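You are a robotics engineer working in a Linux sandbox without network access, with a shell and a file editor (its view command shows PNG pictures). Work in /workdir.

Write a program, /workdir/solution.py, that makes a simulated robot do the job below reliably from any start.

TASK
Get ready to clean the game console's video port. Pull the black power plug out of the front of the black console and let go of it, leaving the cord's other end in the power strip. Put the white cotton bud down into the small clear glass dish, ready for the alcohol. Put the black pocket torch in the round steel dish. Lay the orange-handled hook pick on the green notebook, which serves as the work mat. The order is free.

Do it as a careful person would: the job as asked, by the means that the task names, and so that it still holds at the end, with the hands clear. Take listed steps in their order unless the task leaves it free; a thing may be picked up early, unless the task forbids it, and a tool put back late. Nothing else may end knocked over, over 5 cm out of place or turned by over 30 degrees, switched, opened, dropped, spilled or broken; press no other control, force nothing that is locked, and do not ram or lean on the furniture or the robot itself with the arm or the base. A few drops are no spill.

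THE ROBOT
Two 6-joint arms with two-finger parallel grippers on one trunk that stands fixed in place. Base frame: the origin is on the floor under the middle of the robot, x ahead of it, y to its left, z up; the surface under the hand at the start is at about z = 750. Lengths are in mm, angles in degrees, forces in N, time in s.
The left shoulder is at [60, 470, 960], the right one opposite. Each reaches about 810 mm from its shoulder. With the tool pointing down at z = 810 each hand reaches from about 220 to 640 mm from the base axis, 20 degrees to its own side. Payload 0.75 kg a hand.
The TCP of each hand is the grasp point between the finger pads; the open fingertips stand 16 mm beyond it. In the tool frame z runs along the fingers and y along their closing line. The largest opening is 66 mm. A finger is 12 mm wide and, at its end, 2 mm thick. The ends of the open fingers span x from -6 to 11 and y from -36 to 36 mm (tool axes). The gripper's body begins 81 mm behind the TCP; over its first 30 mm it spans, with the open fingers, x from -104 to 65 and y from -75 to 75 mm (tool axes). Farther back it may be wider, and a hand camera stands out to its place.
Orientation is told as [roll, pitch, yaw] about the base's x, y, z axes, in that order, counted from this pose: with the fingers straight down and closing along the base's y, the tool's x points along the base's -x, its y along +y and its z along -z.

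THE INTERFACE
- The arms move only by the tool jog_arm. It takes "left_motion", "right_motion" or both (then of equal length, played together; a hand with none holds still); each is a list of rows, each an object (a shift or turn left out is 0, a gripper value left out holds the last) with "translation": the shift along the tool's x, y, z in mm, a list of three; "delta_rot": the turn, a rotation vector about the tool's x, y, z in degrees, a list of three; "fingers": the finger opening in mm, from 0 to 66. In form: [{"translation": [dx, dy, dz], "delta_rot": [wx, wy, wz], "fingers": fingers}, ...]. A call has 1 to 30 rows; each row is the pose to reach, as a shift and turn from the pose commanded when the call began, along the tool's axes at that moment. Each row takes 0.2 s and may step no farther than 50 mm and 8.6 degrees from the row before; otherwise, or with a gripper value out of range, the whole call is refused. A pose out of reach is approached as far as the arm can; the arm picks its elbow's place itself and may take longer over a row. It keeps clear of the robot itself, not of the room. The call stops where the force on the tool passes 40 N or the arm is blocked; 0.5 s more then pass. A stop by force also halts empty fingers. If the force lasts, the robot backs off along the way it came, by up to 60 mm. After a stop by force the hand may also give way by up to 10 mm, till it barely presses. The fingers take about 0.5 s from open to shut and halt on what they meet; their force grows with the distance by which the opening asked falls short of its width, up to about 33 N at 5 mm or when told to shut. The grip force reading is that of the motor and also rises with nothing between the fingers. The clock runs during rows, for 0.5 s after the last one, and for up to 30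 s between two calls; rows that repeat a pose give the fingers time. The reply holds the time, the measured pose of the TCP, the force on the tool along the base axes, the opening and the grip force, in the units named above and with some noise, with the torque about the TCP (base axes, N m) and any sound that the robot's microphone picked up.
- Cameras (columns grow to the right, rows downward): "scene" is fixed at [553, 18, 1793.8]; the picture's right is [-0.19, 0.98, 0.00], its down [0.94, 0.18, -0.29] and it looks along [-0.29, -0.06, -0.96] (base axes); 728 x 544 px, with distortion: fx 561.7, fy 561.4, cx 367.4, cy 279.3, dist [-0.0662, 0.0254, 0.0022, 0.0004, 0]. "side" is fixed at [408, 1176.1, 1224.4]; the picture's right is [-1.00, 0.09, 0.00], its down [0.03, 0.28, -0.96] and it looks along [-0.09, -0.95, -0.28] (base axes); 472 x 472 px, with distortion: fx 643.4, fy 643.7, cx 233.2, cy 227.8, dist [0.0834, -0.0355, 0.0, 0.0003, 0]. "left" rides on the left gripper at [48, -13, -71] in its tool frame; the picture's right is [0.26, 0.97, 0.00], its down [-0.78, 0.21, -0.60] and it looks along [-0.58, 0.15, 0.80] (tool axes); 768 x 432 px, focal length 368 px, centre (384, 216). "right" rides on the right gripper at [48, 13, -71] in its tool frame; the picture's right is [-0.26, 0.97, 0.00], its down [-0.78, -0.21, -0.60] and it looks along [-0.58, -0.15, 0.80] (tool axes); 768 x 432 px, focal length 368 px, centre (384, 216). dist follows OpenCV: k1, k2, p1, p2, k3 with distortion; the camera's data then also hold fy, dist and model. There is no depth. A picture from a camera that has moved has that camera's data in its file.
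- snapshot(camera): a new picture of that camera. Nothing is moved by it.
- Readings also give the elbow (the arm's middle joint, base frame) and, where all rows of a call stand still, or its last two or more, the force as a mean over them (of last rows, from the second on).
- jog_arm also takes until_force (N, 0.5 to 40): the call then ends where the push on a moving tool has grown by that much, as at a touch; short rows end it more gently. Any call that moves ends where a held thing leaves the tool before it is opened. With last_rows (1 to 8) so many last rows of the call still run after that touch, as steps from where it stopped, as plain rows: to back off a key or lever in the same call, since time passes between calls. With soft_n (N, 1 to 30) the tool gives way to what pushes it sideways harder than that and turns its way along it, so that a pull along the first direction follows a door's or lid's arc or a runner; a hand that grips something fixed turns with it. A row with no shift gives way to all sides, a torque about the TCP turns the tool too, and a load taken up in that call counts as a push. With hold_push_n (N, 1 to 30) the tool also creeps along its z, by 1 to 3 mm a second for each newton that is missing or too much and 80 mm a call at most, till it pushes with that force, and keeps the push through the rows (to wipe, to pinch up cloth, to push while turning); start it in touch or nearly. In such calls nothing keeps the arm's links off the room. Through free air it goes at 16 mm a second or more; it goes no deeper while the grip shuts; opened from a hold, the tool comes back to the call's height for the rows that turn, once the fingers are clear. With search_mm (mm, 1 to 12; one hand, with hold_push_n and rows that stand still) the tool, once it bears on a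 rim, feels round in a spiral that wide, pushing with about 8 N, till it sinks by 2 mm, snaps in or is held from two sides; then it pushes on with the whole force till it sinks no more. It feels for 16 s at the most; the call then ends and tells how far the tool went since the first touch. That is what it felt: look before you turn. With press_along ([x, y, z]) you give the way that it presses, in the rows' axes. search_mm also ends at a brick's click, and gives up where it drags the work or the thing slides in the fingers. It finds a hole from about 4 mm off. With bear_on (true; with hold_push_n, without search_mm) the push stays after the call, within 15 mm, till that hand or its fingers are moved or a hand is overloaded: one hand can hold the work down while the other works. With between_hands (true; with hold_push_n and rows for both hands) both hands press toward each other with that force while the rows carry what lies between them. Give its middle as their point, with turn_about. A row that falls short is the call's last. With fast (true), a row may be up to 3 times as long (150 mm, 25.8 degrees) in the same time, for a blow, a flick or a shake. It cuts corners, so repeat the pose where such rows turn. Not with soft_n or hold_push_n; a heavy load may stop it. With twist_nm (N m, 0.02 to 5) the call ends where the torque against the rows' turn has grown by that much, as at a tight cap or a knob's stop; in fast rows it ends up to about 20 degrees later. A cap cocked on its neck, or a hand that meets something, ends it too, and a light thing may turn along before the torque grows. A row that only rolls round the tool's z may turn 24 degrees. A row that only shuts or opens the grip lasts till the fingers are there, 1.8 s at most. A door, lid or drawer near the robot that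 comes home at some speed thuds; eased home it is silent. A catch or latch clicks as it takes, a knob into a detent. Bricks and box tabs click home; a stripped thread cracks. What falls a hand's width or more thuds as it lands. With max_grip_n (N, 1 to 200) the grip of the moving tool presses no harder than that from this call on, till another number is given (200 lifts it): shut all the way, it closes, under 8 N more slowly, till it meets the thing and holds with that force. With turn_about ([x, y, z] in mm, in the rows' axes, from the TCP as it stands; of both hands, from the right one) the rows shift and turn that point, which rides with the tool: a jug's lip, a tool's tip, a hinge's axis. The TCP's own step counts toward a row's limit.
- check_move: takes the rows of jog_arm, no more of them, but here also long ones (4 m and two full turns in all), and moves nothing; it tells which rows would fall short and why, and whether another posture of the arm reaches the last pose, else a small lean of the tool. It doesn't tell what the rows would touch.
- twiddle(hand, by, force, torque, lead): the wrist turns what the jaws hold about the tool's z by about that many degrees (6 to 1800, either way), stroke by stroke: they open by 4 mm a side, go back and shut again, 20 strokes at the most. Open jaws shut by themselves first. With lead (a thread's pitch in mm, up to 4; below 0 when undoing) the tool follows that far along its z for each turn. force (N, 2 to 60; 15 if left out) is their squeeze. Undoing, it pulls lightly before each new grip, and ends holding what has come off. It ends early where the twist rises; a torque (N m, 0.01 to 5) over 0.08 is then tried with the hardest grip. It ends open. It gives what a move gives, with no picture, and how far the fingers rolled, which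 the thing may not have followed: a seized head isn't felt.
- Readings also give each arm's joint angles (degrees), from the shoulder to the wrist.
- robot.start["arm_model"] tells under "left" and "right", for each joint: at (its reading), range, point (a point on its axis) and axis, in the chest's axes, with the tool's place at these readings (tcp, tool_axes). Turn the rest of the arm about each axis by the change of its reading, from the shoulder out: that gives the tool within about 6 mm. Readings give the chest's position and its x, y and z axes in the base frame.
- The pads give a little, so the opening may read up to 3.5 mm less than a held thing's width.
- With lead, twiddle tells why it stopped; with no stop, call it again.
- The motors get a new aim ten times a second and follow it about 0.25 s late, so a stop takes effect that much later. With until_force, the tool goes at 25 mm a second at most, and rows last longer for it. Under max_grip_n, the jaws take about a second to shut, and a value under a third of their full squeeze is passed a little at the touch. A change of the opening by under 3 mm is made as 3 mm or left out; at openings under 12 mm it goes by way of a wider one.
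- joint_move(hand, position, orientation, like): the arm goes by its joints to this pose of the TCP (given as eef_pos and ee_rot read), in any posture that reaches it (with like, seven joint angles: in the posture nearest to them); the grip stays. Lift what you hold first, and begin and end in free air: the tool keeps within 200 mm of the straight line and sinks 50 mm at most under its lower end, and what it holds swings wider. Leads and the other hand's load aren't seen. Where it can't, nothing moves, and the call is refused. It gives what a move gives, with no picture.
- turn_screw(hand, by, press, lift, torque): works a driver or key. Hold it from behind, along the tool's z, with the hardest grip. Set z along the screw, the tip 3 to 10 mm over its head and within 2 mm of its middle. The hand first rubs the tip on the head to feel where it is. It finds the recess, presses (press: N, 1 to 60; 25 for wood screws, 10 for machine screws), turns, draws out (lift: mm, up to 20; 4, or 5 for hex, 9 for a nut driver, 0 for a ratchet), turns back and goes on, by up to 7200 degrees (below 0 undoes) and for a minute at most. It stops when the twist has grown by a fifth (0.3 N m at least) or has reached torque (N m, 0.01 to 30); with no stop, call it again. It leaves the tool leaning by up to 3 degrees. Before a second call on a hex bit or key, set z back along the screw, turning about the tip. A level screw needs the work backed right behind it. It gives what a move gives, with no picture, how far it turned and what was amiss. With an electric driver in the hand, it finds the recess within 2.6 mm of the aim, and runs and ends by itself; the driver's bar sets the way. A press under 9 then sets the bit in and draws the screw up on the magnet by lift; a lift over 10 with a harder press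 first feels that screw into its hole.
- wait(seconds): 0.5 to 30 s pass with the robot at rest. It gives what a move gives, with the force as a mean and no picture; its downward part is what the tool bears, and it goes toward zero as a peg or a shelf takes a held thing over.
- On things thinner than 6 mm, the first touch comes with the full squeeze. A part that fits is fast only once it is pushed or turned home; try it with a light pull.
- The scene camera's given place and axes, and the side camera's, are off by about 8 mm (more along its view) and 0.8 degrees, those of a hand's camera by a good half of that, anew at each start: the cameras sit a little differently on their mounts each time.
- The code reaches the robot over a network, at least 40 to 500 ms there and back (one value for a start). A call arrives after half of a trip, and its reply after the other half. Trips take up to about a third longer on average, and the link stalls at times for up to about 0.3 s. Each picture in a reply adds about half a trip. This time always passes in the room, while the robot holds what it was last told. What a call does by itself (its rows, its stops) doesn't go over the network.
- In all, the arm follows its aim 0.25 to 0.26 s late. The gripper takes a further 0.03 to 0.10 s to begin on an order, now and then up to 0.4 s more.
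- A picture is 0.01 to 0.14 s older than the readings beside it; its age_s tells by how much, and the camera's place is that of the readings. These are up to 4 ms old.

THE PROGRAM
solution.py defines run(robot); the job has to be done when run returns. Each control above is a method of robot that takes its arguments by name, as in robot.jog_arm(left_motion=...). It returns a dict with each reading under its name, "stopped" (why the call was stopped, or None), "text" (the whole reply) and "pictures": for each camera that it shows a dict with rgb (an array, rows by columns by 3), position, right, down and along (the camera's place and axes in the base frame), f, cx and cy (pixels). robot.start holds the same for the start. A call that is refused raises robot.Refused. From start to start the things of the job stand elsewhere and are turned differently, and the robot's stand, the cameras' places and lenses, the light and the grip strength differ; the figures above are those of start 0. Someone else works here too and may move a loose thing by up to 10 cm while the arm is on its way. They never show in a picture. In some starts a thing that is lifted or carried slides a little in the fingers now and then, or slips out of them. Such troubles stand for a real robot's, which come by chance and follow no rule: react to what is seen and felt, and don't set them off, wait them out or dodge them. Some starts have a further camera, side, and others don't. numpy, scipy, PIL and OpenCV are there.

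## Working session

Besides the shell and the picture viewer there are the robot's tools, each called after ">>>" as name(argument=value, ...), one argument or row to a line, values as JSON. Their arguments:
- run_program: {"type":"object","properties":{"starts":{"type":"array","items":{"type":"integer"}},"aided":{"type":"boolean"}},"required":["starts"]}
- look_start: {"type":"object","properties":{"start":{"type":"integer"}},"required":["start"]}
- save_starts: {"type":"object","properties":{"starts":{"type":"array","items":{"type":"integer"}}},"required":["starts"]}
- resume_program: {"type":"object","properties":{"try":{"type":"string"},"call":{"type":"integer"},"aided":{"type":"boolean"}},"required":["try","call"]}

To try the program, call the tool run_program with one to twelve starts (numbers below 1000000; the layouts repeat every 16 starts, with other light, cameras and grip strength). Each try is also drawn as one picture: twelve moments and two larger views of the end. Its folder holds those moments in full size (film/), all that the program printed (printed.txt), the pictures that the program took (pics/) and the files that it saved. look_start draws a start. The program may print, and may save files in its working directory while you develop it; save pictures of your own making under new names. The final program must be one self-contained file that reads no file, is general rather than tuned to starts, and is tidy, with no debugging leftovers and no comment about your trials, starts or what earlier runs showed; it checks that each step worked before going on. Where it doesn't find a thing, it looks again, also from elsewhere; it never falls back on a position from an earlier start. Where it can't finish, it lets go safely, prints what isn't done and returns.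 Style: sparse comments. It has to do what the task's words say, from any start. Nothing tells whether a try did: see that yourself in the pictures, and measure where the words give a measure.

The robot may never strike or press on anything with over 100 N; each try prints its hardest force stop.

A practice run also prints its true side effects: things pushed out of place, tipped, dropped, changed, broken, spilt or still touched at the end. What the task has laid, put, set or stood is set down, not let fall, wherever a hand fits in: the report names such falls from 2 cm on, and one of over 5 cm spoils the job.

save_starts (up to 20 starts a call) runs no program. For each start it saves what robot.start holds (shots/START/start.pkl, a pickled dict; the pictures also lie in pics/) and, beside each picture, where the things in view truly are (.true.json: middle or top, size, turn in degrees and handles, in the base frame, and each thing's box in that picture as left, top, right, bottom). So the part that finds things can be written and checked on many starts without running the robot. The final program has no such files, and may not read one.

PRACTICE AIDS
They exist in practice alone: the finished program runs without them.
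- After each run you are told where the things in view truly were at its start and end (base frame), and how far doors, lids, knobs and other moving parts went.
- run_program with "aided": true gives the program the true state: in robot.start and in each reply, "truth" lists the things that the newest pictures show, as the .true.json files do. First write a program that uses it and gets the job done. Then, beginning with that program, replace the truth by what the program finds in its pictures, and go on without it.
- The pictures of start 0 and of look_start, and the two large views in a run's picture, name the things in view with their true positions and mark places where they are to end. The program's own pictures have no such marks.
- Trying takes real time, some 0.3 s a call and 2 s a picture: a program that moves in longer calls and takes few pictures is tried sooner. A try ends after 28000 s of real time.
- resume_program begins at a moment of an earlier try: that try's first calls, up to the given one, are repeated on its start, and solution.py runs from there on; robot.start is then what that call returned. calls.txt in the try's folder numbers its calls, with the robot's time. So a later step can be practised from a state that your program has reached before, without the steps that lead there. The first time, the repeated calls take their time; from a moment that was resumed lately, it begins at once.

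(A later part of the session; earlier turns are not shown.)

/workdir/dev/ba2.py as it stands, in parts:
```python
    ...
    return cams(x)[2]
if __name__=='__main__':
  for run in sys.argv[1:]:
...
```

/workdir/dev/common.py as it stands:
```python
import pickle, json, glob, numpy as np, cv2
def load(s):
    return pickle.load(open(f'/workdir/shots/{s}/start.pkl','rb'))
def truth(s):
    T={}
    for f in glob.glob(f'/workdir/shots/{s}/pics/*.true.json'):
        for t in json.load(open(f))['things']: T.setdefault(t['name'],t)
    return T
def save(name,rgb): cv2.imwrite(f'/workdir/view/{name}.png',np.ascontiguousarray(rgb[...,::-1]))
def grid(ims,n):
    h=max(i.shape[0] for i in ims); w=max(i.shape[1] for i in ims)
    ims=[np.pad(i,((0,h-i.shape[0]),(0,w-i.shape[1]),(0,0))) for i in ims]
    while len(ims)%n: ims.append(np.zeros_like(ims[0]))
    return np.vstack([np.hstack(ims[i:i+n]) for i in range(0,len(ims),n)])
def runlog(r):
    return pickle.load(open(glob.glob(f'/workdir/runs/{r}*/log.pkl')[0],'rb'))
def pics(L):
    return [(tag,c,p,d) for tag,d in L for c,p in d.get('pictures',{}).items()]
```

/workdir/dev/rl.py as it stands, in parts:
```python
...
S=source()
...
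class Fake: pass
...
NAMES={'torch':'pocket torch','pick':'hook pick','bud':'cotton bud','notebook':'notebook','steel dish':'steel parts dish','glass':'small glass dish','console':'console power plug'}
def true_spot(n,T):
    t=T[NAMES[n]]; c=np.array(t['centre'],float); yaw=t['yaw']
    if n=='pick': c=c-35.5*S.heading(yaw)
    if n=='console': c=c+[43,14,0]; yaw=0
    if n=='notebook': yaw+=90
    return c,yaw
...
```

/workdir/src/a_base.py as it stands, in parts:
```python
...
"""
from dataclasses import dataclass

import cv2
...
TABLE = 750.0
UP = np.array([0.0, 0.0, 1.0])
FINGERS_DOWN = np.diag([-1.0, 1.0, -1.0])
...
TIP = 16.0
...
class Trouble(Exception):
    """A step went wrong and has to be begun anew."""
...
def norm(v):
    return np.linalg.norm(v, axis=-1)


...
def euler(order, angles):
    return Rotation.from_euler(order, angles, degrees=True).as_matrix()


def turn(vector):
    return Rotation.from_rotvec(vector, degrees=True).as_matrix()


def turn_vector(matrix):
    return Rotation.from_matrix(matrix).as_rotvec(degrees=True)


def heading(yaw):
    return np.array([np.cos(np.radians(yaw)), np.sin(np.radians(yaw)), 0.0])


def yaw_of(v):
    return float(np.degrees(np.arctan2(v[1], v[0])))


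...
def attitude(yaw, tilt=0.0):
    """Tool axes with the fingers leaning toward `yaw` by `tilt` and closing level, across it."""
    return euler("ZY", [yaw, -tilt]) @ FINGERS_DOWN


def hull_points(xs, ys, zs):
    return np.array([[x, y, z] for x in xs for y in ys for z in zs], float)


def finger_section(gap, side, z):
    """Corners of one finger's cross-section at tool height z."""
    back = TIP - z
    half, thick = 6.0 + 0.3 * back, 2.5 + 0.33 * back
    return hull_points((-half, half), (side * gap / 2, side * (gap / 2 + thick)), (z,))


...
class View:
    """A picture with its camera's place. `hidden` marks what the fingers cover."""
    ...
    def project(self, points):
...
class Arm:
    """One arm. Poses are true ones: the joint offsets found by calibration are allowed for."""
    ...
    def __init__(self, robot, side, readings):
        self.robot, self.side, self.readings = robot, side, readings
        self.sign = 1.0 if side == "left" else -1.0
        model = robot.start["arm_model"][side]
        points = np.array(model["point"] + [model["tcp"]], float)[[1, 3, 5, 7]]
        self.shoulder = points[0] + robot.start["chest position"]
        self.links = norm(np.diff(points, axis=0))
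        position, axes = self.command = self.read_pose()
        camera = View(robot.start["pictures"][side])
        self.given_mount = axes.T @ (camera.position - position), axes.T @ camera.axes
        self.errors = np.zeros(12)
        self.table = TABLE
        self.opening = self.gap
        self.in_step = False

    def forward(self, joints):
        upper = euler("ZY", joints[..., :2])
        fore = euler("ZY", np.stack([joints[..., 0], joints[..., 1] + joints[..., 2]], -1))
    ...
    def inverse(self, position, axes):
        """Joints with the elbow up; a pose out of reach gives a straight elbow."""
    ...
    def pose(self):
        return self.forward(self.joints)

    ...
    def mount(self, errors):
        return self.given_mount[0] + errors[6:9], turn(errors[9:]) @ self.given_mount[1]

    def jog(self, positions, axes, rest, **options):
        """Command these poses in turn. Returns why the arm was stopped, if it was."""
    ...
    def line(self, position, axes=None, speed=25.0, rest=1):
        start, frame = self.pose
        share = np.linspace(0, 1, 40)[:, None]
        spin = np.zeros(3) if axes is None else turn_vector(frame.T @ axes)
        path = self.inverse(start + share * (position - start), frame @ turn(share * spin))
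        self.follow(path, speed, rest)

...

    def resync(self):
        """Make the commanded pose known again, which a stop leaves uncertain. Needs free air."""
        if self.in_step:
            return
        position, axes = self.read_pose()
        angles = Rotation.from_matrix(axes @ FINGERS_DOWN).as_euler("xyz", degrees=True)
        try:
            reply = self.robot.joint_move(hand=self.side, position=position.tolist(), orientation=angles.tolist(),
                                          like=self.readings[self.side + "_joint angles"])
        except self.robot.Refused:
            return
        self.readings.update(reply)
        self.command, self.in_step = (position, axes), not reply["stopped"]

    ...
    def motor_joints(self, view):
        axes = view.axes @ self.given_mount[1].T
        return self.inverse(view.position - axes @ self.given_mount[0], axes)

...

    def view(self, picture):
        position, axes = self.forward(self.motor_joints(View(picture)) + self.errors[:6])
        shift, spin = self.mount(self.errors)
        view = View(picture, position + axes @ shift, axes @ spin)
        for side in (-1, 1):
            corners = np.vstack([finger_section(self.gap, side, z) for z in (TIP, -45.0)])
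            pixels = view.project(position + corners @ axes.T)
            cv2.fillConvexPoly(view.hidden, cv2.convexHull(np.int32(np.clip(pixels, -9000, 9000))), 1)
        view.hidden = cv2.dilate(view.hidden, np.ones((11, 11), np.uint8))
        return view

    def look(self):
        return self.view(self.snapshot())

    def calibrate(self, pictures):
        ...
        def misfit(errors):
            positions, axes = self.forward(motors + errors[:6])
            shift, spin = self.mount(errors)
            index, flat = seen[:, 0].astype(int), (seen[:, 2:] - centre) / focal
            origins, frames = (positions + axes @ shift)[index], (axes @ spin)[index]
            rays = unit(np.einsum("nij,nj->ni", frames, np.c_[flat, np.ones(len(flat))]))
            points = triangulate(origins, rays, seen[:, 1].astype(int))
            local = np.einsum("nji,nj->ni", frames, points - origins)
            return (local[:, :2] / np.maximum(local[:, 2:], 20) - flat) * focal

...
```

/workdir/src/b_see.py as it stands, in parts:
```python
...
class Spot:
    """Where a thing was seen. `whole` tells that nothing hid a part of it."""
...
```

View /workdir/runs/004_start16/pics/080_right.png

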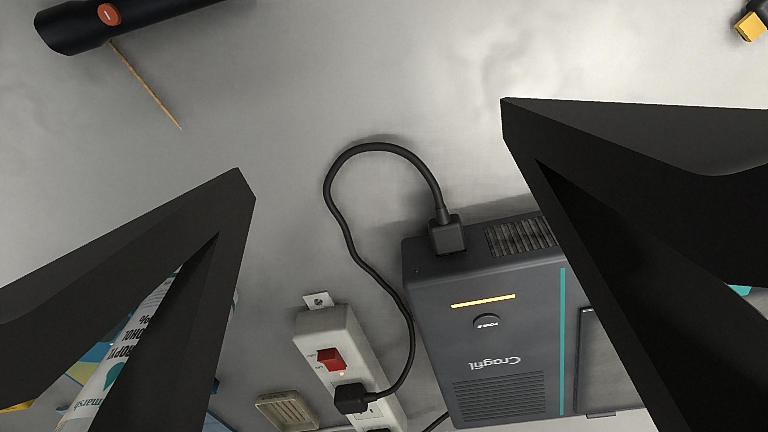

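View /workdir/runs/004_start16/pics/089_right.png

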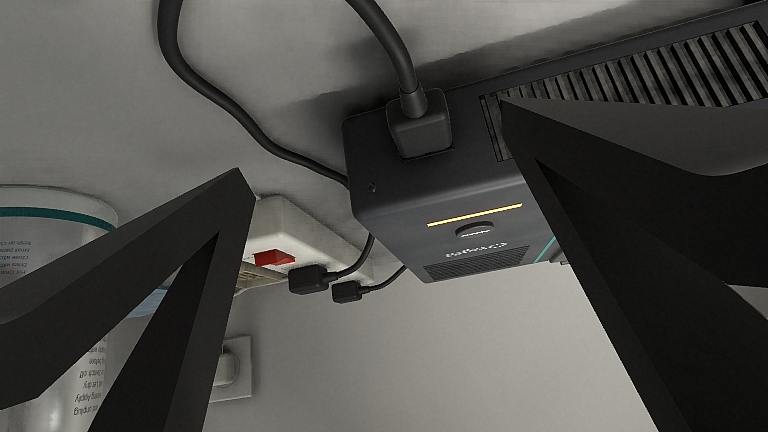

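View /workdir/runs/004_start16/pics/006_scene.png

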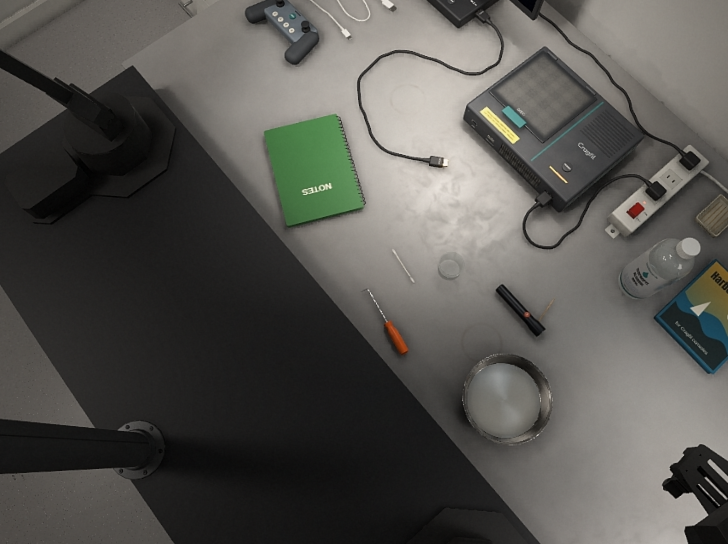

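```bash
cd /workdir/dev; cat > lay.py <<'E'
from rl import *
for s in range(16):
    T=truth(s); o=[]
    for n in ('console','torch','steel dish','pick','notebook','bud','glass'):
        if NAMES[n] not in T: o.append(n+' ?'); continue
        c,y=true_spot(n,T)
        if n=='console': c=c-[43,14,0]
        o.append('%s(%d,%d|%d R%d L%d)'%(n[:2],c[0],c[1],y,np.hypot(c[0]-60,c[1]+470),np.hypot(c[0]-60,c[1]-470)))
    print(s,' '.join(o))
E
python3 lay.py
```

```text
0 co(607,-98|0 R661 L788) to(431,-220|-91 R447 L783) st(298,-316|102 R283 L821) pi(226,-114|79 R392 L608) no(325,236|245 R754 L353) bu(327,-23|-99 R520 L560) gl(387,-82|152 R507 L641)
1 co(607,-98|0 R661 L788) to(431,-220|-91 R447 L783) st(309,-276|96 R315 L786) pi(315,-91|31 R456 L616) no(349,267|-88 R791 L353) bu(314,52|-20 R580 L489) gl(489,-17|123 R623 L649)
2 co(657,-148|0 R678 L859) to(481,-270|-91 R466 L851) st(339,-387|56 R291 L901) pi(421,-218|172 R439 L777) no(337,211|4 R735 L379) bu(405,8|-65 R589 L576) gl(323,-141|73 R421 L665)
3 co(657,-148|0 R678 L859) to(481,-270|-91 R466 L851) st(314,-403|77 R262 L909) pi(324,-189|63 R385 L710) no(344,175|10 R704 L409) bu(276,23|110 R538 L496) gl(488,-101|-133 R565 L713)
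4 co(607,-98|0 R661 L788) to(431,-220|-91 R447 L783) st(261,-214|-97 R325 L712) pi(230,33|-101 R532 L468) no(303,284|179 R792 L306) bu(379,-11|-137 R558 L577) gl(385,-96|-76 R495 L652)
5 co(657,-148|0 R678 L859) to(481,-270|-91 R466 L851) st(336,-340|-34 R305 L855) pi(328,-119|-17 R441 L647) no(356,166|192 R701 L424) bu(290,-4|-136 R519 L526) gl(529,-232|94 R525 L844)
6 co(607,-198|0 R610 L863) to(431,-320|-91 R400 L872) st(302,-417|7 R247 L919) pi(284,-132|179 R405 L643) no(307,75|116 R598 L465) bu(407,-88|158 R516 L657) gl(362,-194|41 R409 L729)
7 co(657,-248|0 R636 L933) to(481,-370|-91 R432 L939) st(351,-372|-101 R307 L890) pi(360,-232|-168 R383 L764) no(404,124|100 R686 L487) bu(298,-165|23 R386 L678) gl(485,-186|-104 R511 L781)
8 co(657,-198|0 R656 L895) to(481,-320|-91 R446 L895) st(352,-347|14 R316 L867) pi(352,-92|4 R477 L634) no(341,225|105 R749 L372) bu(408,14|-46 R596 L573) gl(473,-194|61 R496 L781)
9 co(607,-98|0 R661 L788) to(431,-220|-91 R447 L783) st(269,-202|94 R339 L703) pi(240,50|-90 R550 L456) no(304,298|254 R805 L298) bu(420,79|-74 R656 L531) gl(404,-83|71 R517 L651)
10 co(657,-148|0 R678 L859) to(481,-270|-91 R466 L851) st(329,-322|-56 R307 L836) pi(467,-60|-130 R577 L669) no(306,118|270 R637 L429) bu(443,53|95 R648 L566) gl(534,-211|12 R540 L829)
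11 co(607,-248|0 R590 L902) to(431,-370|-91 R384 L918) st(297,-427|-172 R240 L927) pi(295,-130|167 R412 L645) no(334,147|1 R675 L423) bu(436,-72|-142 R547 L659) gl(343,-267|-109 R348 L789)
12 co(607,-198|0 R610 L863) to(431,-320|-91 R400 L872) st(324,-443|-3 R265 L950) pi(229,-135|47 R374 L629) no(303,201|99 R713 L362) bu(399,-42|-148 R545 L614) gl(422,-188|46 R458 L751)
13 co(657,-148|0 R678 L859) to(481,-270|-91 R466 L851) st(368,-329|87 R338 L856) pi(329,19|-24 R558 L525) no(354,210|8 R740 L392) bu(407,-134|86 R483 L696) gl(514,-124|-159 R570 L747)
14 co(607,-98|0 R661 L788) to(431,-220|-91 R447 L783) st(285,-336|77 R261 L836) pi(254,49|-57 R555 L463) no(313,237|265 R750 L343) bu(349,60|-109 R603 L501) gl(490,-59|-76 R594 L681)
15 co(657,-98|0 R703 L824) to(481,-220|-91 R489 L808) st(329,-323|-56 R306 L837) pi(309,-109|91 R438 L630) no(333,165|92 R691 L409) bu(473,40|170 R656 L596) gl(375,-77|-118 R503 L631)
```

>>> save_starts(
  starts=[17,18,19,20,21,22,23,24,25,26,27,28,29,30,31,32,33,34,35,36],
)

```text
shots/17: start.pkl, pics/000_scene.true.json, pics/000_right.true.json, pics/000_left.true.json, pics/000_side.true.json
shots/18: start.pkl, pics/000_scene.true.json, pics/000_right.true.json, pics/000_left.true.json, pics/000_side.true.json
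shots/19: start.pkl, pics/000_scene.true.json, pics/000_right.true.json, pics/000_left.true.json, pics/000_side.true.json
shots/20: start.pkl, pics/000_scene.true.json, pics/000_right.true.json, pics/000_left.true.json, pics/000_side.true.json
shots/21: start.pkl, pics/000_scene.true.json, pics/000_right.true.json, pics/000_left.true.json, pics/000_side.true.json
shots/22: start.pkl, pics/000_scene.true.json, pics/000_right.true.json, pics/000_left.true.json, pics/000_side.true.json
shots/23: start.pkl, pics/000_scene.true.json, pics/000_right.true.json, pics/000_left.true.json, pics/000_side.true.json
shots/24: start.pkl, pics/000_scene.true.json, pics/000_right.true.json, pics/000_left.true.json, pics/000_side.true.json
shots/25: start.pkl, pics/000_scene.true.json, pics/000_right.true.json, pics/000_left.true.json, pics/000_side.true.json
shots/26: start.pkl, pics/000_scene.true.json, pics/000_right.true.json, pics/000_left.true.json, pics/000_side.true.json
shots/27: start.pkl, pics/000_scene.true.json, pics/000_right.true.json, pics/000_left.true.json, pics/000_side.true.json
shots/28: start.pkl, pics/000_scene.true.json, pics/000_right.true.json, pics/000_left.true.json, pics/000_side.true.json
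shots/29: start.pkl, pics/000_scene.true.json, pics/000_right.true.json, pics/000_left.true.json, pics/000_side.true.json
shots/30: start.pkl, pics/000_scene.true.json, pics/000_right.true.json, pics/000_left.true.json, pics/000_side.true.json
shots/31: start.pkl, pics/000_scene.true.json, pics/000_right.true.json, pics/000_left.true.json, pics/000_side.true.json
shots/32: start.pkl, pics/000_scene.true.json, pics/000_right.true.json, pics/000_left.true.json, pics/000_side.true.json
shots/33: start.pkl, pics/000_scene.true.json, pics/000_right.true.json, pics/000_left.true.json, pics/000_side.true.json
shots/34: start.pkl, pics/000_scene.true.json, pics/000_right.true.json, pics/000_left.true.json, pics/000_side.true.json
shots/35: start.pkl, pics/000_scene.true.json, pics/000_right.true.json, pics/000_left.true.json, pics/000_side.true.json
shots/36: start.pkl, pics/000_scene.true.json, pics/000_right.true.json, pics/000_left.true.json, pics/000_side.true.json
```

```bash
cd /workdir/dev; python3 - <<'E'
from rl import *
ims=[cv2.resize(load(s)['pictures']['scene']['rgb'],None,fx=0.55,fy=0.55,interpolation=cv2.INTER_AREA) for s in range(17,37)]
save('scenes',grid(ims,4))
for s in range(17,37):
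    T=truth(s); T0=truth(s%16)
    print(s,[ (np.array(T[n]['centre'])-T0[n]['centre']).round().tolist() for n in ('pocket torch','cotton bud') if n in T and n in T0], load(s)['pictures']['scene']['position'], load(s)['chest position'])
E
```

```text
17 [[0.0, 0.0, 0.0], [0.0, 0.0, 0.0]] [ 693.7  327.1 2044.8] [-0.0, -0.0, 959.8]
18 [[0.0, 0.0, 0.0], [0.0, 0.0, 0.0]] [ 405.  -232.1 1855. ] [0.1, 0.1, 959.9]
19 [[0.0, 0.0, 0.0], [0.0, 0.0, 0.0]] [  46.9 -135.5 1767. ] [-0.1, -0.0, 959.8]
20 [[0.0, 0.0, 0.0], [0.0, 0.0, 0.0]] [  87.9  -52.8 1739.7] [-0.2, -0.1, 960.0]
21 [[0.0, 0.0, 0.0], [0.0, 0.0, 0.0]] [ -81.2  -87.1 2062.1] [0.0, 0.0, 960.2]
22 [[0.0, 0.0, 0.0], [0.0, 0.0, 0.0]] [ 237.3 -126.5 1803.4] [0.1, 0.1, 959.8]
23 [[0.0, 0.0, 0.0], [0.0, 0.0, 0.0]] [ 494.9 -131.2 1770.5] [-0.0, 0.1, 960.0]
24 [[0.0, 0.0, 0.0], [0.0, 0.0, 0.0]] [ 617.6  114.2 1788.9] [-0.1, 0.1, 959.9]
25 [[0.0, 0.0, 0.0], [0.0, 0.0, 0.0]] [ 514.2  -20.3 1771.7] [-0.0, 0.1, 960.0]
26 [[0.0, 0.0, 0.0], [0.0, 0.0, 0.0]] [ 421.8 -294.6 1779.4] [-0.0, -0.0, 959.9]
27 [[0.0, 0.0, 0.0], [0.0, 0.0, 0.0]] [ 280.7 -143.5 1834.5] [0.0, -0.0, 960.0]
28 [[0.0, 0.0, 0.0], [0.0, 0.0, 0.0]] [ 659.7 -180.8 1813.1] [0.0, -0.1, 960.0]
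29 [[0.0, 0.0, 0.0], [0.0, 0.0, 0.0]] [ 540.   -46.  1803.5] [0.0, 0.2, 959.9]
30 [[0.0, 0.0, 0.0], [0.0, 0.0, 0.0]] [  98.8 -153.8 1775.2] [0.0, -0.0, 960.1]
31 [[0.0, 0.0, 0.0], [0.0, 0.0, 0.0]] [ 325.7  -56.1 1796.1] [0.0, 0.1, 959.9]
32 [[0.0, 0.0, 0.0], [0.0, 0.0, 0.0]] [ 189.  -176.4 1792.3] [-0.1, 0.1, 960.0]
33 [[0.0, 0.0, 0.0], [0.0, 0.0, 0.0]] [ 549.   -68.7 1762.9] [-0.1, 0.0, 959.9]
34 [[0.0, 0.0, 0.0], [0.0, 0.0, 0.0]] [ 632.4  -55.2 1832. ] [-0.1, 0.0, 959.9]
35 [[0.0, 0.0, 0.0], [0.0, 0.0, 0.0]] [  72.  -168.8 1774.5] [-0.2, -0.1, 960.0]
36 [[0.0, 0.0, 0.0], [0.0, 0.0, 0.0]] [ 628.    14.7 1720.1] [0.1, -0.1, 960.0]
```

View /workdir/view/scenes.png

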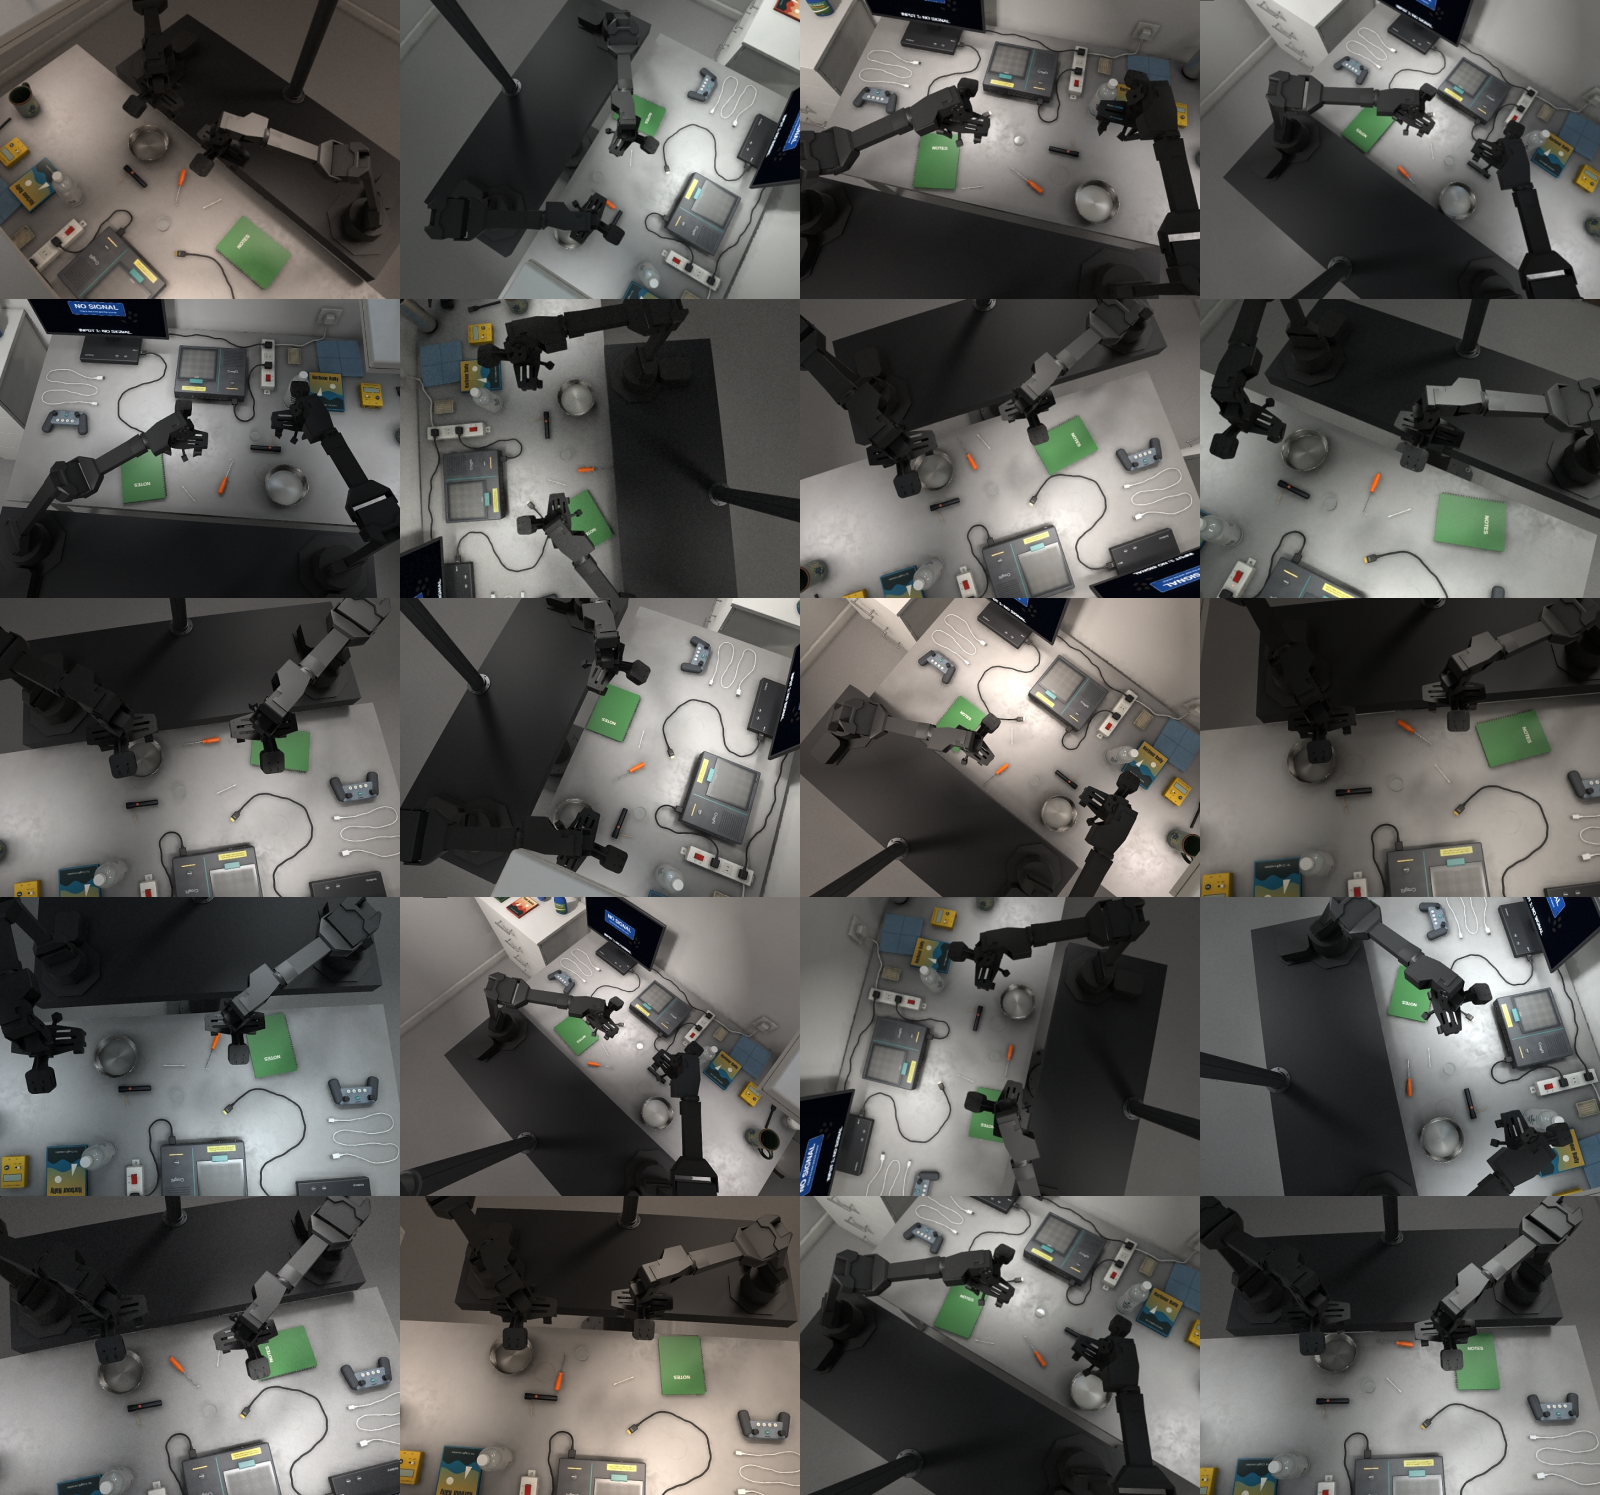

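```bash
cd /workdir; python3 - <<'E'
s=open('src/a_base.py').read()
old=s[s.index("    def view(self, picture):"):s.index("    def look(self):")]
new='''    def own_view(self):
        """The hand's camera in the tool frame, with the fingers and their load marked as hidden."""
        view = View(self.robot.start["pictures"][self.side], *self.mount(self.errors))
        parts = [np.vstack([finger_section(self.gap, side, z) for z in (TIP, -45.0)]) for side in (-1, 1)]
        for corners in parts + ([self.load.corners()] if self.load else []):
            cv2.fillConvexPoly(view.hidden, cv2.convexHull(np.int32(np.clip(view.project(corners), -9000, 9000))), 1)
        view.hidden = cv2.dilate(view.hidden, np.ones((11, 11), np.uint8))
        return view

    def view(self, picture):
        position, axes = self.forward(self.motor_joints(View(picture)) + self.errors[:6])
        own = self.own_view()
        view = View(picture, position + axes @ own.position, axes @ own.axes)
        view.hidden = own.hidden
        return view

'''
s=s.replace(old,new)
s=s.replace('''        self.in_step = False

    def forward''','''        self.in_step = False
        self.load = None

    def forward''')
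s=s.replace('''    def resync(self):''','''    def shift(self, vector, rows=1, rest=1):
        """Move the command itself, whatever the arm makes of it."""
        position, axes = self.command
        stopped = self.jog([position + vector * (k + 1) / rows for k in range(rows)], [axes] * rows, rest)
        if stopped:
            raise Trouble(f"the {self.side} arm was stopped: {stopped}")

    def touch(self, position, axes, above=7.0, below=9.0):
        """Sink toward a pose till the arm stalls on something, and ease off. Returns how far above it that is."""
        for height, speed in ((above + 22, 20.0), (above + 9, 8.0), (above, 5.0)):
            self.line(position + height * UP, axes, speed, rest=2)
        lag = max(0.0, self.pose[0][2] - position[2] - above - 1.5)
        while True:
            before = self.pose[0][2]
            if before < position[2] - below:
                raise Trouble(f"the {self.side} hand found nothing under it")
            self.shift(-2 * UP)
            sunk = before - self.pose[0][2]
            lag = lag + 2 - sunk if sunk < 1.0 else 0.0
            if lag > 2.4:
                self.shift((lag - 1) * UP, rest=0)
                return self.pose[0][2] - position[2]

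    def resync(self):''')
open('src/a_base.py','w').write(s)
E
cat > src/c_plan.py <<'E'


# ---------------------------------------------------------------- planning

@dataclass(frozen=True)
class Shape:
    """A rounded box standing on the table, its middle `ahead` and `left` of the spot where it is seen."""
    length: float
    width: float
    rounding: float
    height: float
    ahead: float = 0.0
    left: float = 0.0
    wall: float = np.inf

    def distance(self, spot, points):
        apart = points - spot.position
        local = np.stack([apart @ heading(spot.yaw) - self.ahead, apart @ heading(spot.yaw + 90) - self.left], -1)
        excess = np.abs(local) - (np.array([self.length, self.width]) / 2 - self.rounding)
        flat = norm(np.maximum(excess, 0)) + np.minimum(excess.max(-1), 0) - self.rounding
        return np.maximum(np.maximum(flat, -flat - self.wall), points[..., 2] - TABLE - self.height)

    def outline(self, spot):
        angles = np.radians(np.arange(0, 360, 15))
        around = np.stack([np.cos(angles), np.sin(angles)], -1)
        local = np.clip(1.5 * around, -1, 1) * (np.array([self.length, self.width]) / 2 - self.rounding)
        local = local + around * (self.rounding + 6) + [self.ahead, self.left]
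        flat = spot.position[:2] + local @ np.array([heading(spot.yaw)[:2], heading(spot.yaw + 90)[:2]])
        return np.vstack([np.c_[flat, np.full(len(flat), TABLE + z)] for z in (0, self.height)])


SHAPES = {"torch": Shape(110, 22, 11, 23), "pick": Shape(136, 18, 9, 18, ahead=35.5), "bud": Shape(76, 6, 3, 5),
          "notebook": Shape(210, 155, 0, 13), "steel dish": Shape(150, 150, 75, 42, wall=13),
          "glass": Shape(47, 47, 23.5, 34, wall=5), "console": Shape(220, 270, 0, 60, ahead=80, left=84)}
CONSOLE_CORNER = Shape(120, 80, 0, 56, ahead=0, left=15)
TALL_ROW = Shape(400, 600, 0, 205, ahead=145, left=-470)
PLUG_FROM_LIGHT = np.array([-43.0, -14.0])
PLUG_HEIGHT = 29.0
FLOORS = {"notebook": 13.0, "steel dish": 7.0, "glass": 5.0}
PLATFORM_FRONT, PLATFORM_TOP = 175.0, 833.0


@dataclass(frozen=True)
class Handling:
    """How a loose thing is taken: `ahead` of its middle, between `gaps` when held, with the tool off upright by so much."""
    home: str
    radius: float
    opening: float
    gaps: tuple
    tilts: tuple
    leans: tuple
    ahead: float = 0.0


HANDLING = {"torch": Handling("steel dish", 9.5, 40, (10, 25), (0, -10, 10, -20, 20), (0, -6, 6, -12, 12)),
            "pick": Handling("notebook", 8.5, 36, (9, 22), (0, -10, 10, -20, 20, -30, 30), (0, -6, 6, -12, 12)),
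            "bud": Handling("glass", 2.5, 20, (-1, 7), (0, -6, 6, -12, 12), (0, -4, 4, -8, 8), ahead=13.0)}


@dataclass
class Load:
    """A thing in the fingers: its spot and its axes, x along it, in the tool frame."""
    name: str
    position: np.ndarray
    axes: np.ndarray

    def corners(self):
        shape, radius = SHAPES[self.name], HANDLING[self.name].radius + 1.5
        ends = shape.ahead + np.linspace(-0.5, 0.5, 7) * shape.length
        return self.position + hull_points(ends, (-radius, radius), (-radius, radius)) @ self.axes.T

    def tool_poses(self, positions, axes):
        """The tool poses that bring the thing to these."""
        axes = axes @ self.axes.T
        return positions - axes @ self.position, axes


def hand_points(gap):
    fingers = [finger_section(gap, side, z) for side in (-1, 1) for z in (TIP, 5, -8, -22, -40, -60)]
    camera = hull_points((35, 62), (-32, 0, 32), (-64,))
    body = hull_points(np.linspace(-104, 65, 7), np.linspace(-75, 75, 7), (-81, -111))
    wrist = hull_points((-45, 0, 45), (-45, 0, 45), (-160, -220))
    return np.vstack(fingers + [camera, body, wrist, hull_points((-120,), (-30, 30), (-100, -145))])


def placed(points, positions, axes):
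    """Tool-frame points at each of many tool poses."""
    return positions[..., None, :] + points @ np.swapaxes(axes, -1, -2)


class Table:
    """What is known of the things on the table."""

    def __init__(self):
        self.spots = {}

    def clearance(self, points, skip=()):
        """For each set of points, its least distance to the things and to the robot's platform."""
        gaps = [np.maximum(points[..., 0] - PLATFORM_FRONT, points[..., 2] - PLATFORM_TOP)]
        gaps += [SHAPES[name].distance(spot, points) for name, spot in self.spots.items() if name not in skip]
        if "console" in self.spots:
            gaps.append(TALL_ROW.distance(self.spots["console"], points))
        return np.min(gaps, axis=0).min(-1)

    def floor(self, position):
        """The height over the table of what a thing at this place lies on."""
        for name in ("notebook", "steel dish"):
            if name in self.spots:
                solid = replace(SHAPES[name], wall=np.inf)
                if solid.distance(self.spots[name], np.r_[position[:2], 0]) < 0:
                    return FLOORS[name]
        return 0.0

    def strain(self, arm, positions, axes, points, skip=()):
        """A cost that rises near joint limits and obstacles, and is infinite where a pose won't do."""
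        slack = np.minimum(arm.slack(positions, axes), arm.slack(positions + 60 * UP, axes))
        room = self.clearance(placed(points, positions, axes), skip)
        cost = 0.5 * np.maximum(14 - slack, 0) + 0.03 * np.maximum(14 - room, 0) ** 2 + 20 * (room < 0)
        return np.where((slack > 0) & (room > -8), cost, np.inf)

    def grips(self, arm, name, spot):
        """Ways to take a thing, as (cost, position, axes, load), the easiest first."""
        handling = HANDLING[name]
        floor = arm.table + self.floor(spot.position)
        middle = np.r_[spot.position[:2], floor + handling.radius]
        tips = np.vstack([finger_section(0.5 * handling.opening, side, TIP) for side in (-1, 1)])
        found = []
        for yaw, tilt, lean in product((spot.yaw, spot.yaw + 180), handling.tilts, handling.leans):
            axes = turn(lean * heading(yaw)) @ attitude(yaw, tilt)
            point = middle + handling.ahead * heading(yaw)
            position = point + axes[:, 2] * (floor - point[2] - (tips @ axes[2]).min()) / axes[2, 2]
            own_axes = euler("Z", spot.yaw if name == "pick" else yaw)
            load = Load(name, axes.T @ (middle - position), axes.T @ own_axes)
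            found.append([6 * abs(tilt) / max(handling.tilts) + 9 * abs(lean) / max(handling.leans), position, axes, load])
        poses = (np.array([way[k] for way in found]) for k in (1, 2))
        below = [n for n in FLOORS if n == "notebook" and self.floor(spot.position) == FLOORS[n]]
        for way, cost in zip(found, self.strain(arm, *poses, hand_points(handling.opening), [name] + below)):
            way[0] += cost
        return sorted((way for way in found if np.isfinite(way[0])), key=lambda way: way[0])

    def home_poses(self, arm, name):
        """Poses of a thing in its place, with a cost for each."""
        handling = HANDLING[name]
        home = self.spots[handling.home]
        base = np.r_[home.position[:2], arm.table + FLOORS[handling.home] + handling.radius]
        if name == "bud":
            # Its lower end goes near the wall, or it would topple over the rim.
            yaws, slopes = np.array(list(product(np.arange(0, 360, 10), (50, 44, 56)))).T
            axes = euler("ZY", np.c_[yaws, -slopes])
            return base + 1.5 * UP - 11.5 * np.array([heading(y) for y in yaws]) + 35.5 * axes[:, :, 0], axes, 0.4 * np.abs(slopes - 50)
        yaws = np.arange(0, 360, 10.0)
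        axes = euler("ZY", np.c_[home.yaw + yaws, 0 * yaws])
        across = np.abs(np.sin(np.radians(yaws))) * (name == "pick")
        return base - SHAPES[name].ahead * axes[:, :, 0], axes, 2 * across

    def midway_poses(self, arm, other, name):
        """Poses of a thing on the bare table from which the other arm can take it."""
        shape, handling = SHAPES[name], HANDLING[name]
        x, y, yaws = np.array(list(product(range(220, 420, 20), range(-80, 81, 20), range(0, 360, 15))), float).T
        positions, axes = np.c_[x, y, 0 * x + arm.table + handling.radius], euler("ZY", np.c_[yaws, 0 * yaws])
        room = self.clearance(placed(Load(name, np.zeros(3), np.eye(3)).corners(), positions, axes), [name])
        keep = room > min(20, room.max() - 5)
        positions, axes, room = positions[keep], axes[keep], room[keep]
        taking = [self.strain(other, positions + handling.ahead * flip[0, 0] * axes[:, :, 0] + (TIP - handling.radius) * UP,
                              axes @ flip @ FINGERS_DOWN, hand_points(handling.opening), [name])
                  for flip in (np.eye(3), euler("Z", 180))]
        return positions, axes, np.min(taking, axis=0) + 0.15 * np.maximum(50 - room, 0)

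    def set_down(self, arm, load, poses, start):
        """The best (cost, position, axes) for the tool to bring its load to one of these poses."""
        positions, axes = load.tool_poses(*poses[:2])
        handling = HANDLING[load.name]
        turning = np.abs(arm.inverse(positions, axes) - start)[:, 3:].sum(1)
        cost = poses[2] + 0.02 * turning + self.strain(arm, positions, axes, hand_points(handling.opening), [load.name, "notebook"])
        best = cost.argmin()
        return cost[best], positions[best], axes[best]

    def transfer(self, arms, name):
        """The arm and grip that bring a thing home, or else to where the other arm can take over."""
        plans = []
        for arm, other in (arms, arms[::-1]):
            grips = self.grips(arm, name, self.spots[name])
            goals = [(self.home_poses(arm, name), 0, grips)]
            if grips and norm(self.spots[HANDLING[name].home].position - other.shoulder) < norm(self.spots[HANDLING[name].home].position - arm.shoulder):
                goals.append((self.midway_poses(arm, other, name), 18, grips[:2]))
            for poses, extra, ways in goals:
                for cost, position, axes, load in ways:
                    total = cost + extra + self.set_down(arm, load, poses, arm.inverse(position, axes))[0]
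                    plans.append((total, arm, position, axes, load, extra > 0))
        return min((plan for plan in plans if np.isfinite(plan[0])), key=lambda plan: plan[0], default=None)

    def viewpoint(self, arm, outline, distance, like, avoid=()):
        """The tool pose, if any, from which the hand's camera sees an outline best. It is near the attitude `like`."""
        own = arm.own_view()
        rows, cols = own.hidden.shape
        middle = outline.mean(0)
        aims = own.rays(np.array(list(product((0.17, 0.33, 0.5, 0.67, 0.83), (0.18, 0.3, 0.42, 0.56)))) * [cols, rows])
        attitudes = np.array([attitude(yaw_of(-like[:, 0]) + spin, tilt) for spin in range(0, 360, 30) for tilt in (0, -15, 15, 30)] + [like])
        index, aim, scale = np.array(list(product(range(len(attitudes)), range(len(aims)), (10, 13)))).T
        axes = attitudes[index]
        rays = np.einsum("nij,nj->ni", axes, aims[aim])
        positions = middle - rays * distance * scale[:, None] / 10 - axes @ own.position
        pixels = np.rint(own.project((outline - positions[:, None]) @ axes)).astype(int)
        inside = ((pixels > 8) & (pixels < [cols - 8, rows - 8])).all(-1)
        seen = inside & (own.hidden[pixels[..., 1].clip(0, rows - 1), pixels[..., 0].clip(0, cols - 1)] == 0)
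        slant = np.degrees(np.arccos(-rays[:, 2]))
        cost = 120 * (1 - seen.mean(1)) + 0.06 * norm(turn_vector(like.T @ axes)) + 0.012 * slant ** 2 + (scale - 10)
        for position in avoid:
            cost += 0.3 * np.maximum(100 - norm(positions + axes @ own.position - position), 0)
        fit = np.flatnonzero(arm.slack(positions, axes) > 4)
        fit = fit[np.argsort(cost[fit])[:400]]
        points = placed(arm.points(), positions[fit], axes[fit])
        fit = fit[(self.clearance(points) > 20) & (points[..., 2].min(-1) > TABLE + 62)]
        return (cost[fit[0]], positions[fit[0]], axes[fit[0]]) if len(fit) else None
E
python3 - <<'E'
s=open('/workdir/src/a_base.py').read()
s=s.replace("from dataclasses import dataclass\n","from dataclasses import dataclass, replace\nfrom itertools import product\n")
s=s.replace('''    def own_view(self):''','''    def points(self):
        """Points all over the hand and its load, in the tool frame."""
        return np.vstack([hand_points(self.gap)] + ([self.load.corners()] if self.load else []))

    def own_view(self):''')
open('/workdir/src/a_base.py','w').write(s)
E
cd dev; cat > tplan.py <<'E'
from rl import *
import time
rng=np.random.default_rng(0)
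def setup(s):
    f=Fake(); f.start=load(s); rd=dict(f.start); A=[S.Arm(f,x,rd) for x in('left','right')]; T=truth(s); W=S.Table()
    for n in NAMES:
        if NAMES[n] in T: W.spots[n]=S.Spot(*true_spot(n,T))
    return A,W
if __name__=='__main__':
  for s in range(16):
    A,W=setup(s); o=[]; t0=time.time()
    for n in S.HANDLING:
        p=W.transfer(A,n)
        if p is None: o.append(n+' NONE'); continue
        c,a,pos,ax,ld,relay=p
        o.append('%s %s%s c%.0f off%.0f'%(n,a.side[0],'+relay' if relay else '',c,np.degrees(np.arccos(-ax[2,2]))))
        if relay:
            b=A[1-A.index(a)]; c2,p2,a2=W.set_down(a,ld,W.midway_poses(a,b,n),a.inverse(pos,ax)); q=p2+a2@ld.position
            W.spots[n]=S.Spot(q,S.yaw_of((a2@ld.axes)[:,0])); p=W.transfer(A,n); o.append('(%d,%d)'%tuple(q[:2])+(' NONE' if p is None else ' %s%s c%.0f'%(p[1].side[0],'+relay' if p[5] else '',p[0])))
        del W.spots[n]
    print(s,' | '.join(o),'%.1fs'%(time.time()-t0))
E
python3 tplan.py
```

```text
0 torch r c0 off0 | pick l c13 off10 | bud r c5 off0 1.5s
1 torch r c0 off0 | pick l c15 off12 | bud l c6 off0 1.7s
2 torch r c0 off0 | pick r+relay c19 off0 | (300,0) l c2 | bud r c9 off0 2.1s
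3 torch r c0 off0 | pick r+relay c22 off0 | (240,-20) l c1 | bud r c4 off0 2.0s
4 torch r c0 off0 | pick l c4 off0 | bud r c9 off0 1.4s
5 torch r c3 off0 | pick r c14 off30 | bud r c5 off0 1.5s
6 torch r c0 off0 | pick r c5 off10 | bud r c4 off0 0.7s
7 torch r c0 off0 | pick r c14 off20 | bud r c4 off0 0.8s
8 torch r c0 off0 | pick r+relay c19 off0 | (260,-20) l c2 | bud r c14 off4 2.3s
9 torch r c0 off0 | pick l c1 off0 | bud l c6 off0 1.5s
10 torch r c0 off0 | pick r c15 off30 | bud l+relay c23 off6 | (240,-80) r c6 1.5s
11 torch r c1 off0 | pick r c12 off30 | bud r c8 off0 0.7s
12 torch r c0 off0 | pick l c18 off21 | bud r c7 off0 1.3s
13 torch r c0 off0 | pick l c1 offnan | bud r c4 off0 1.3s
14 torch r c0 off0 | pick l c2 off0 | bud l c7 off0 1.6s
15 torch r c1 off0 | pick l c10 off20 | bud l c11 off6 1.0s/workdir/dev/tplan.py:16: RuntimeWarning: invalid value encountered in arccos
  o.append('%s %s%s c%.0f off%.0f'%(n,a.side[0],'+relay' if relay else '',c,np.degrees(np.arccos(-ax[2,2]))))
```

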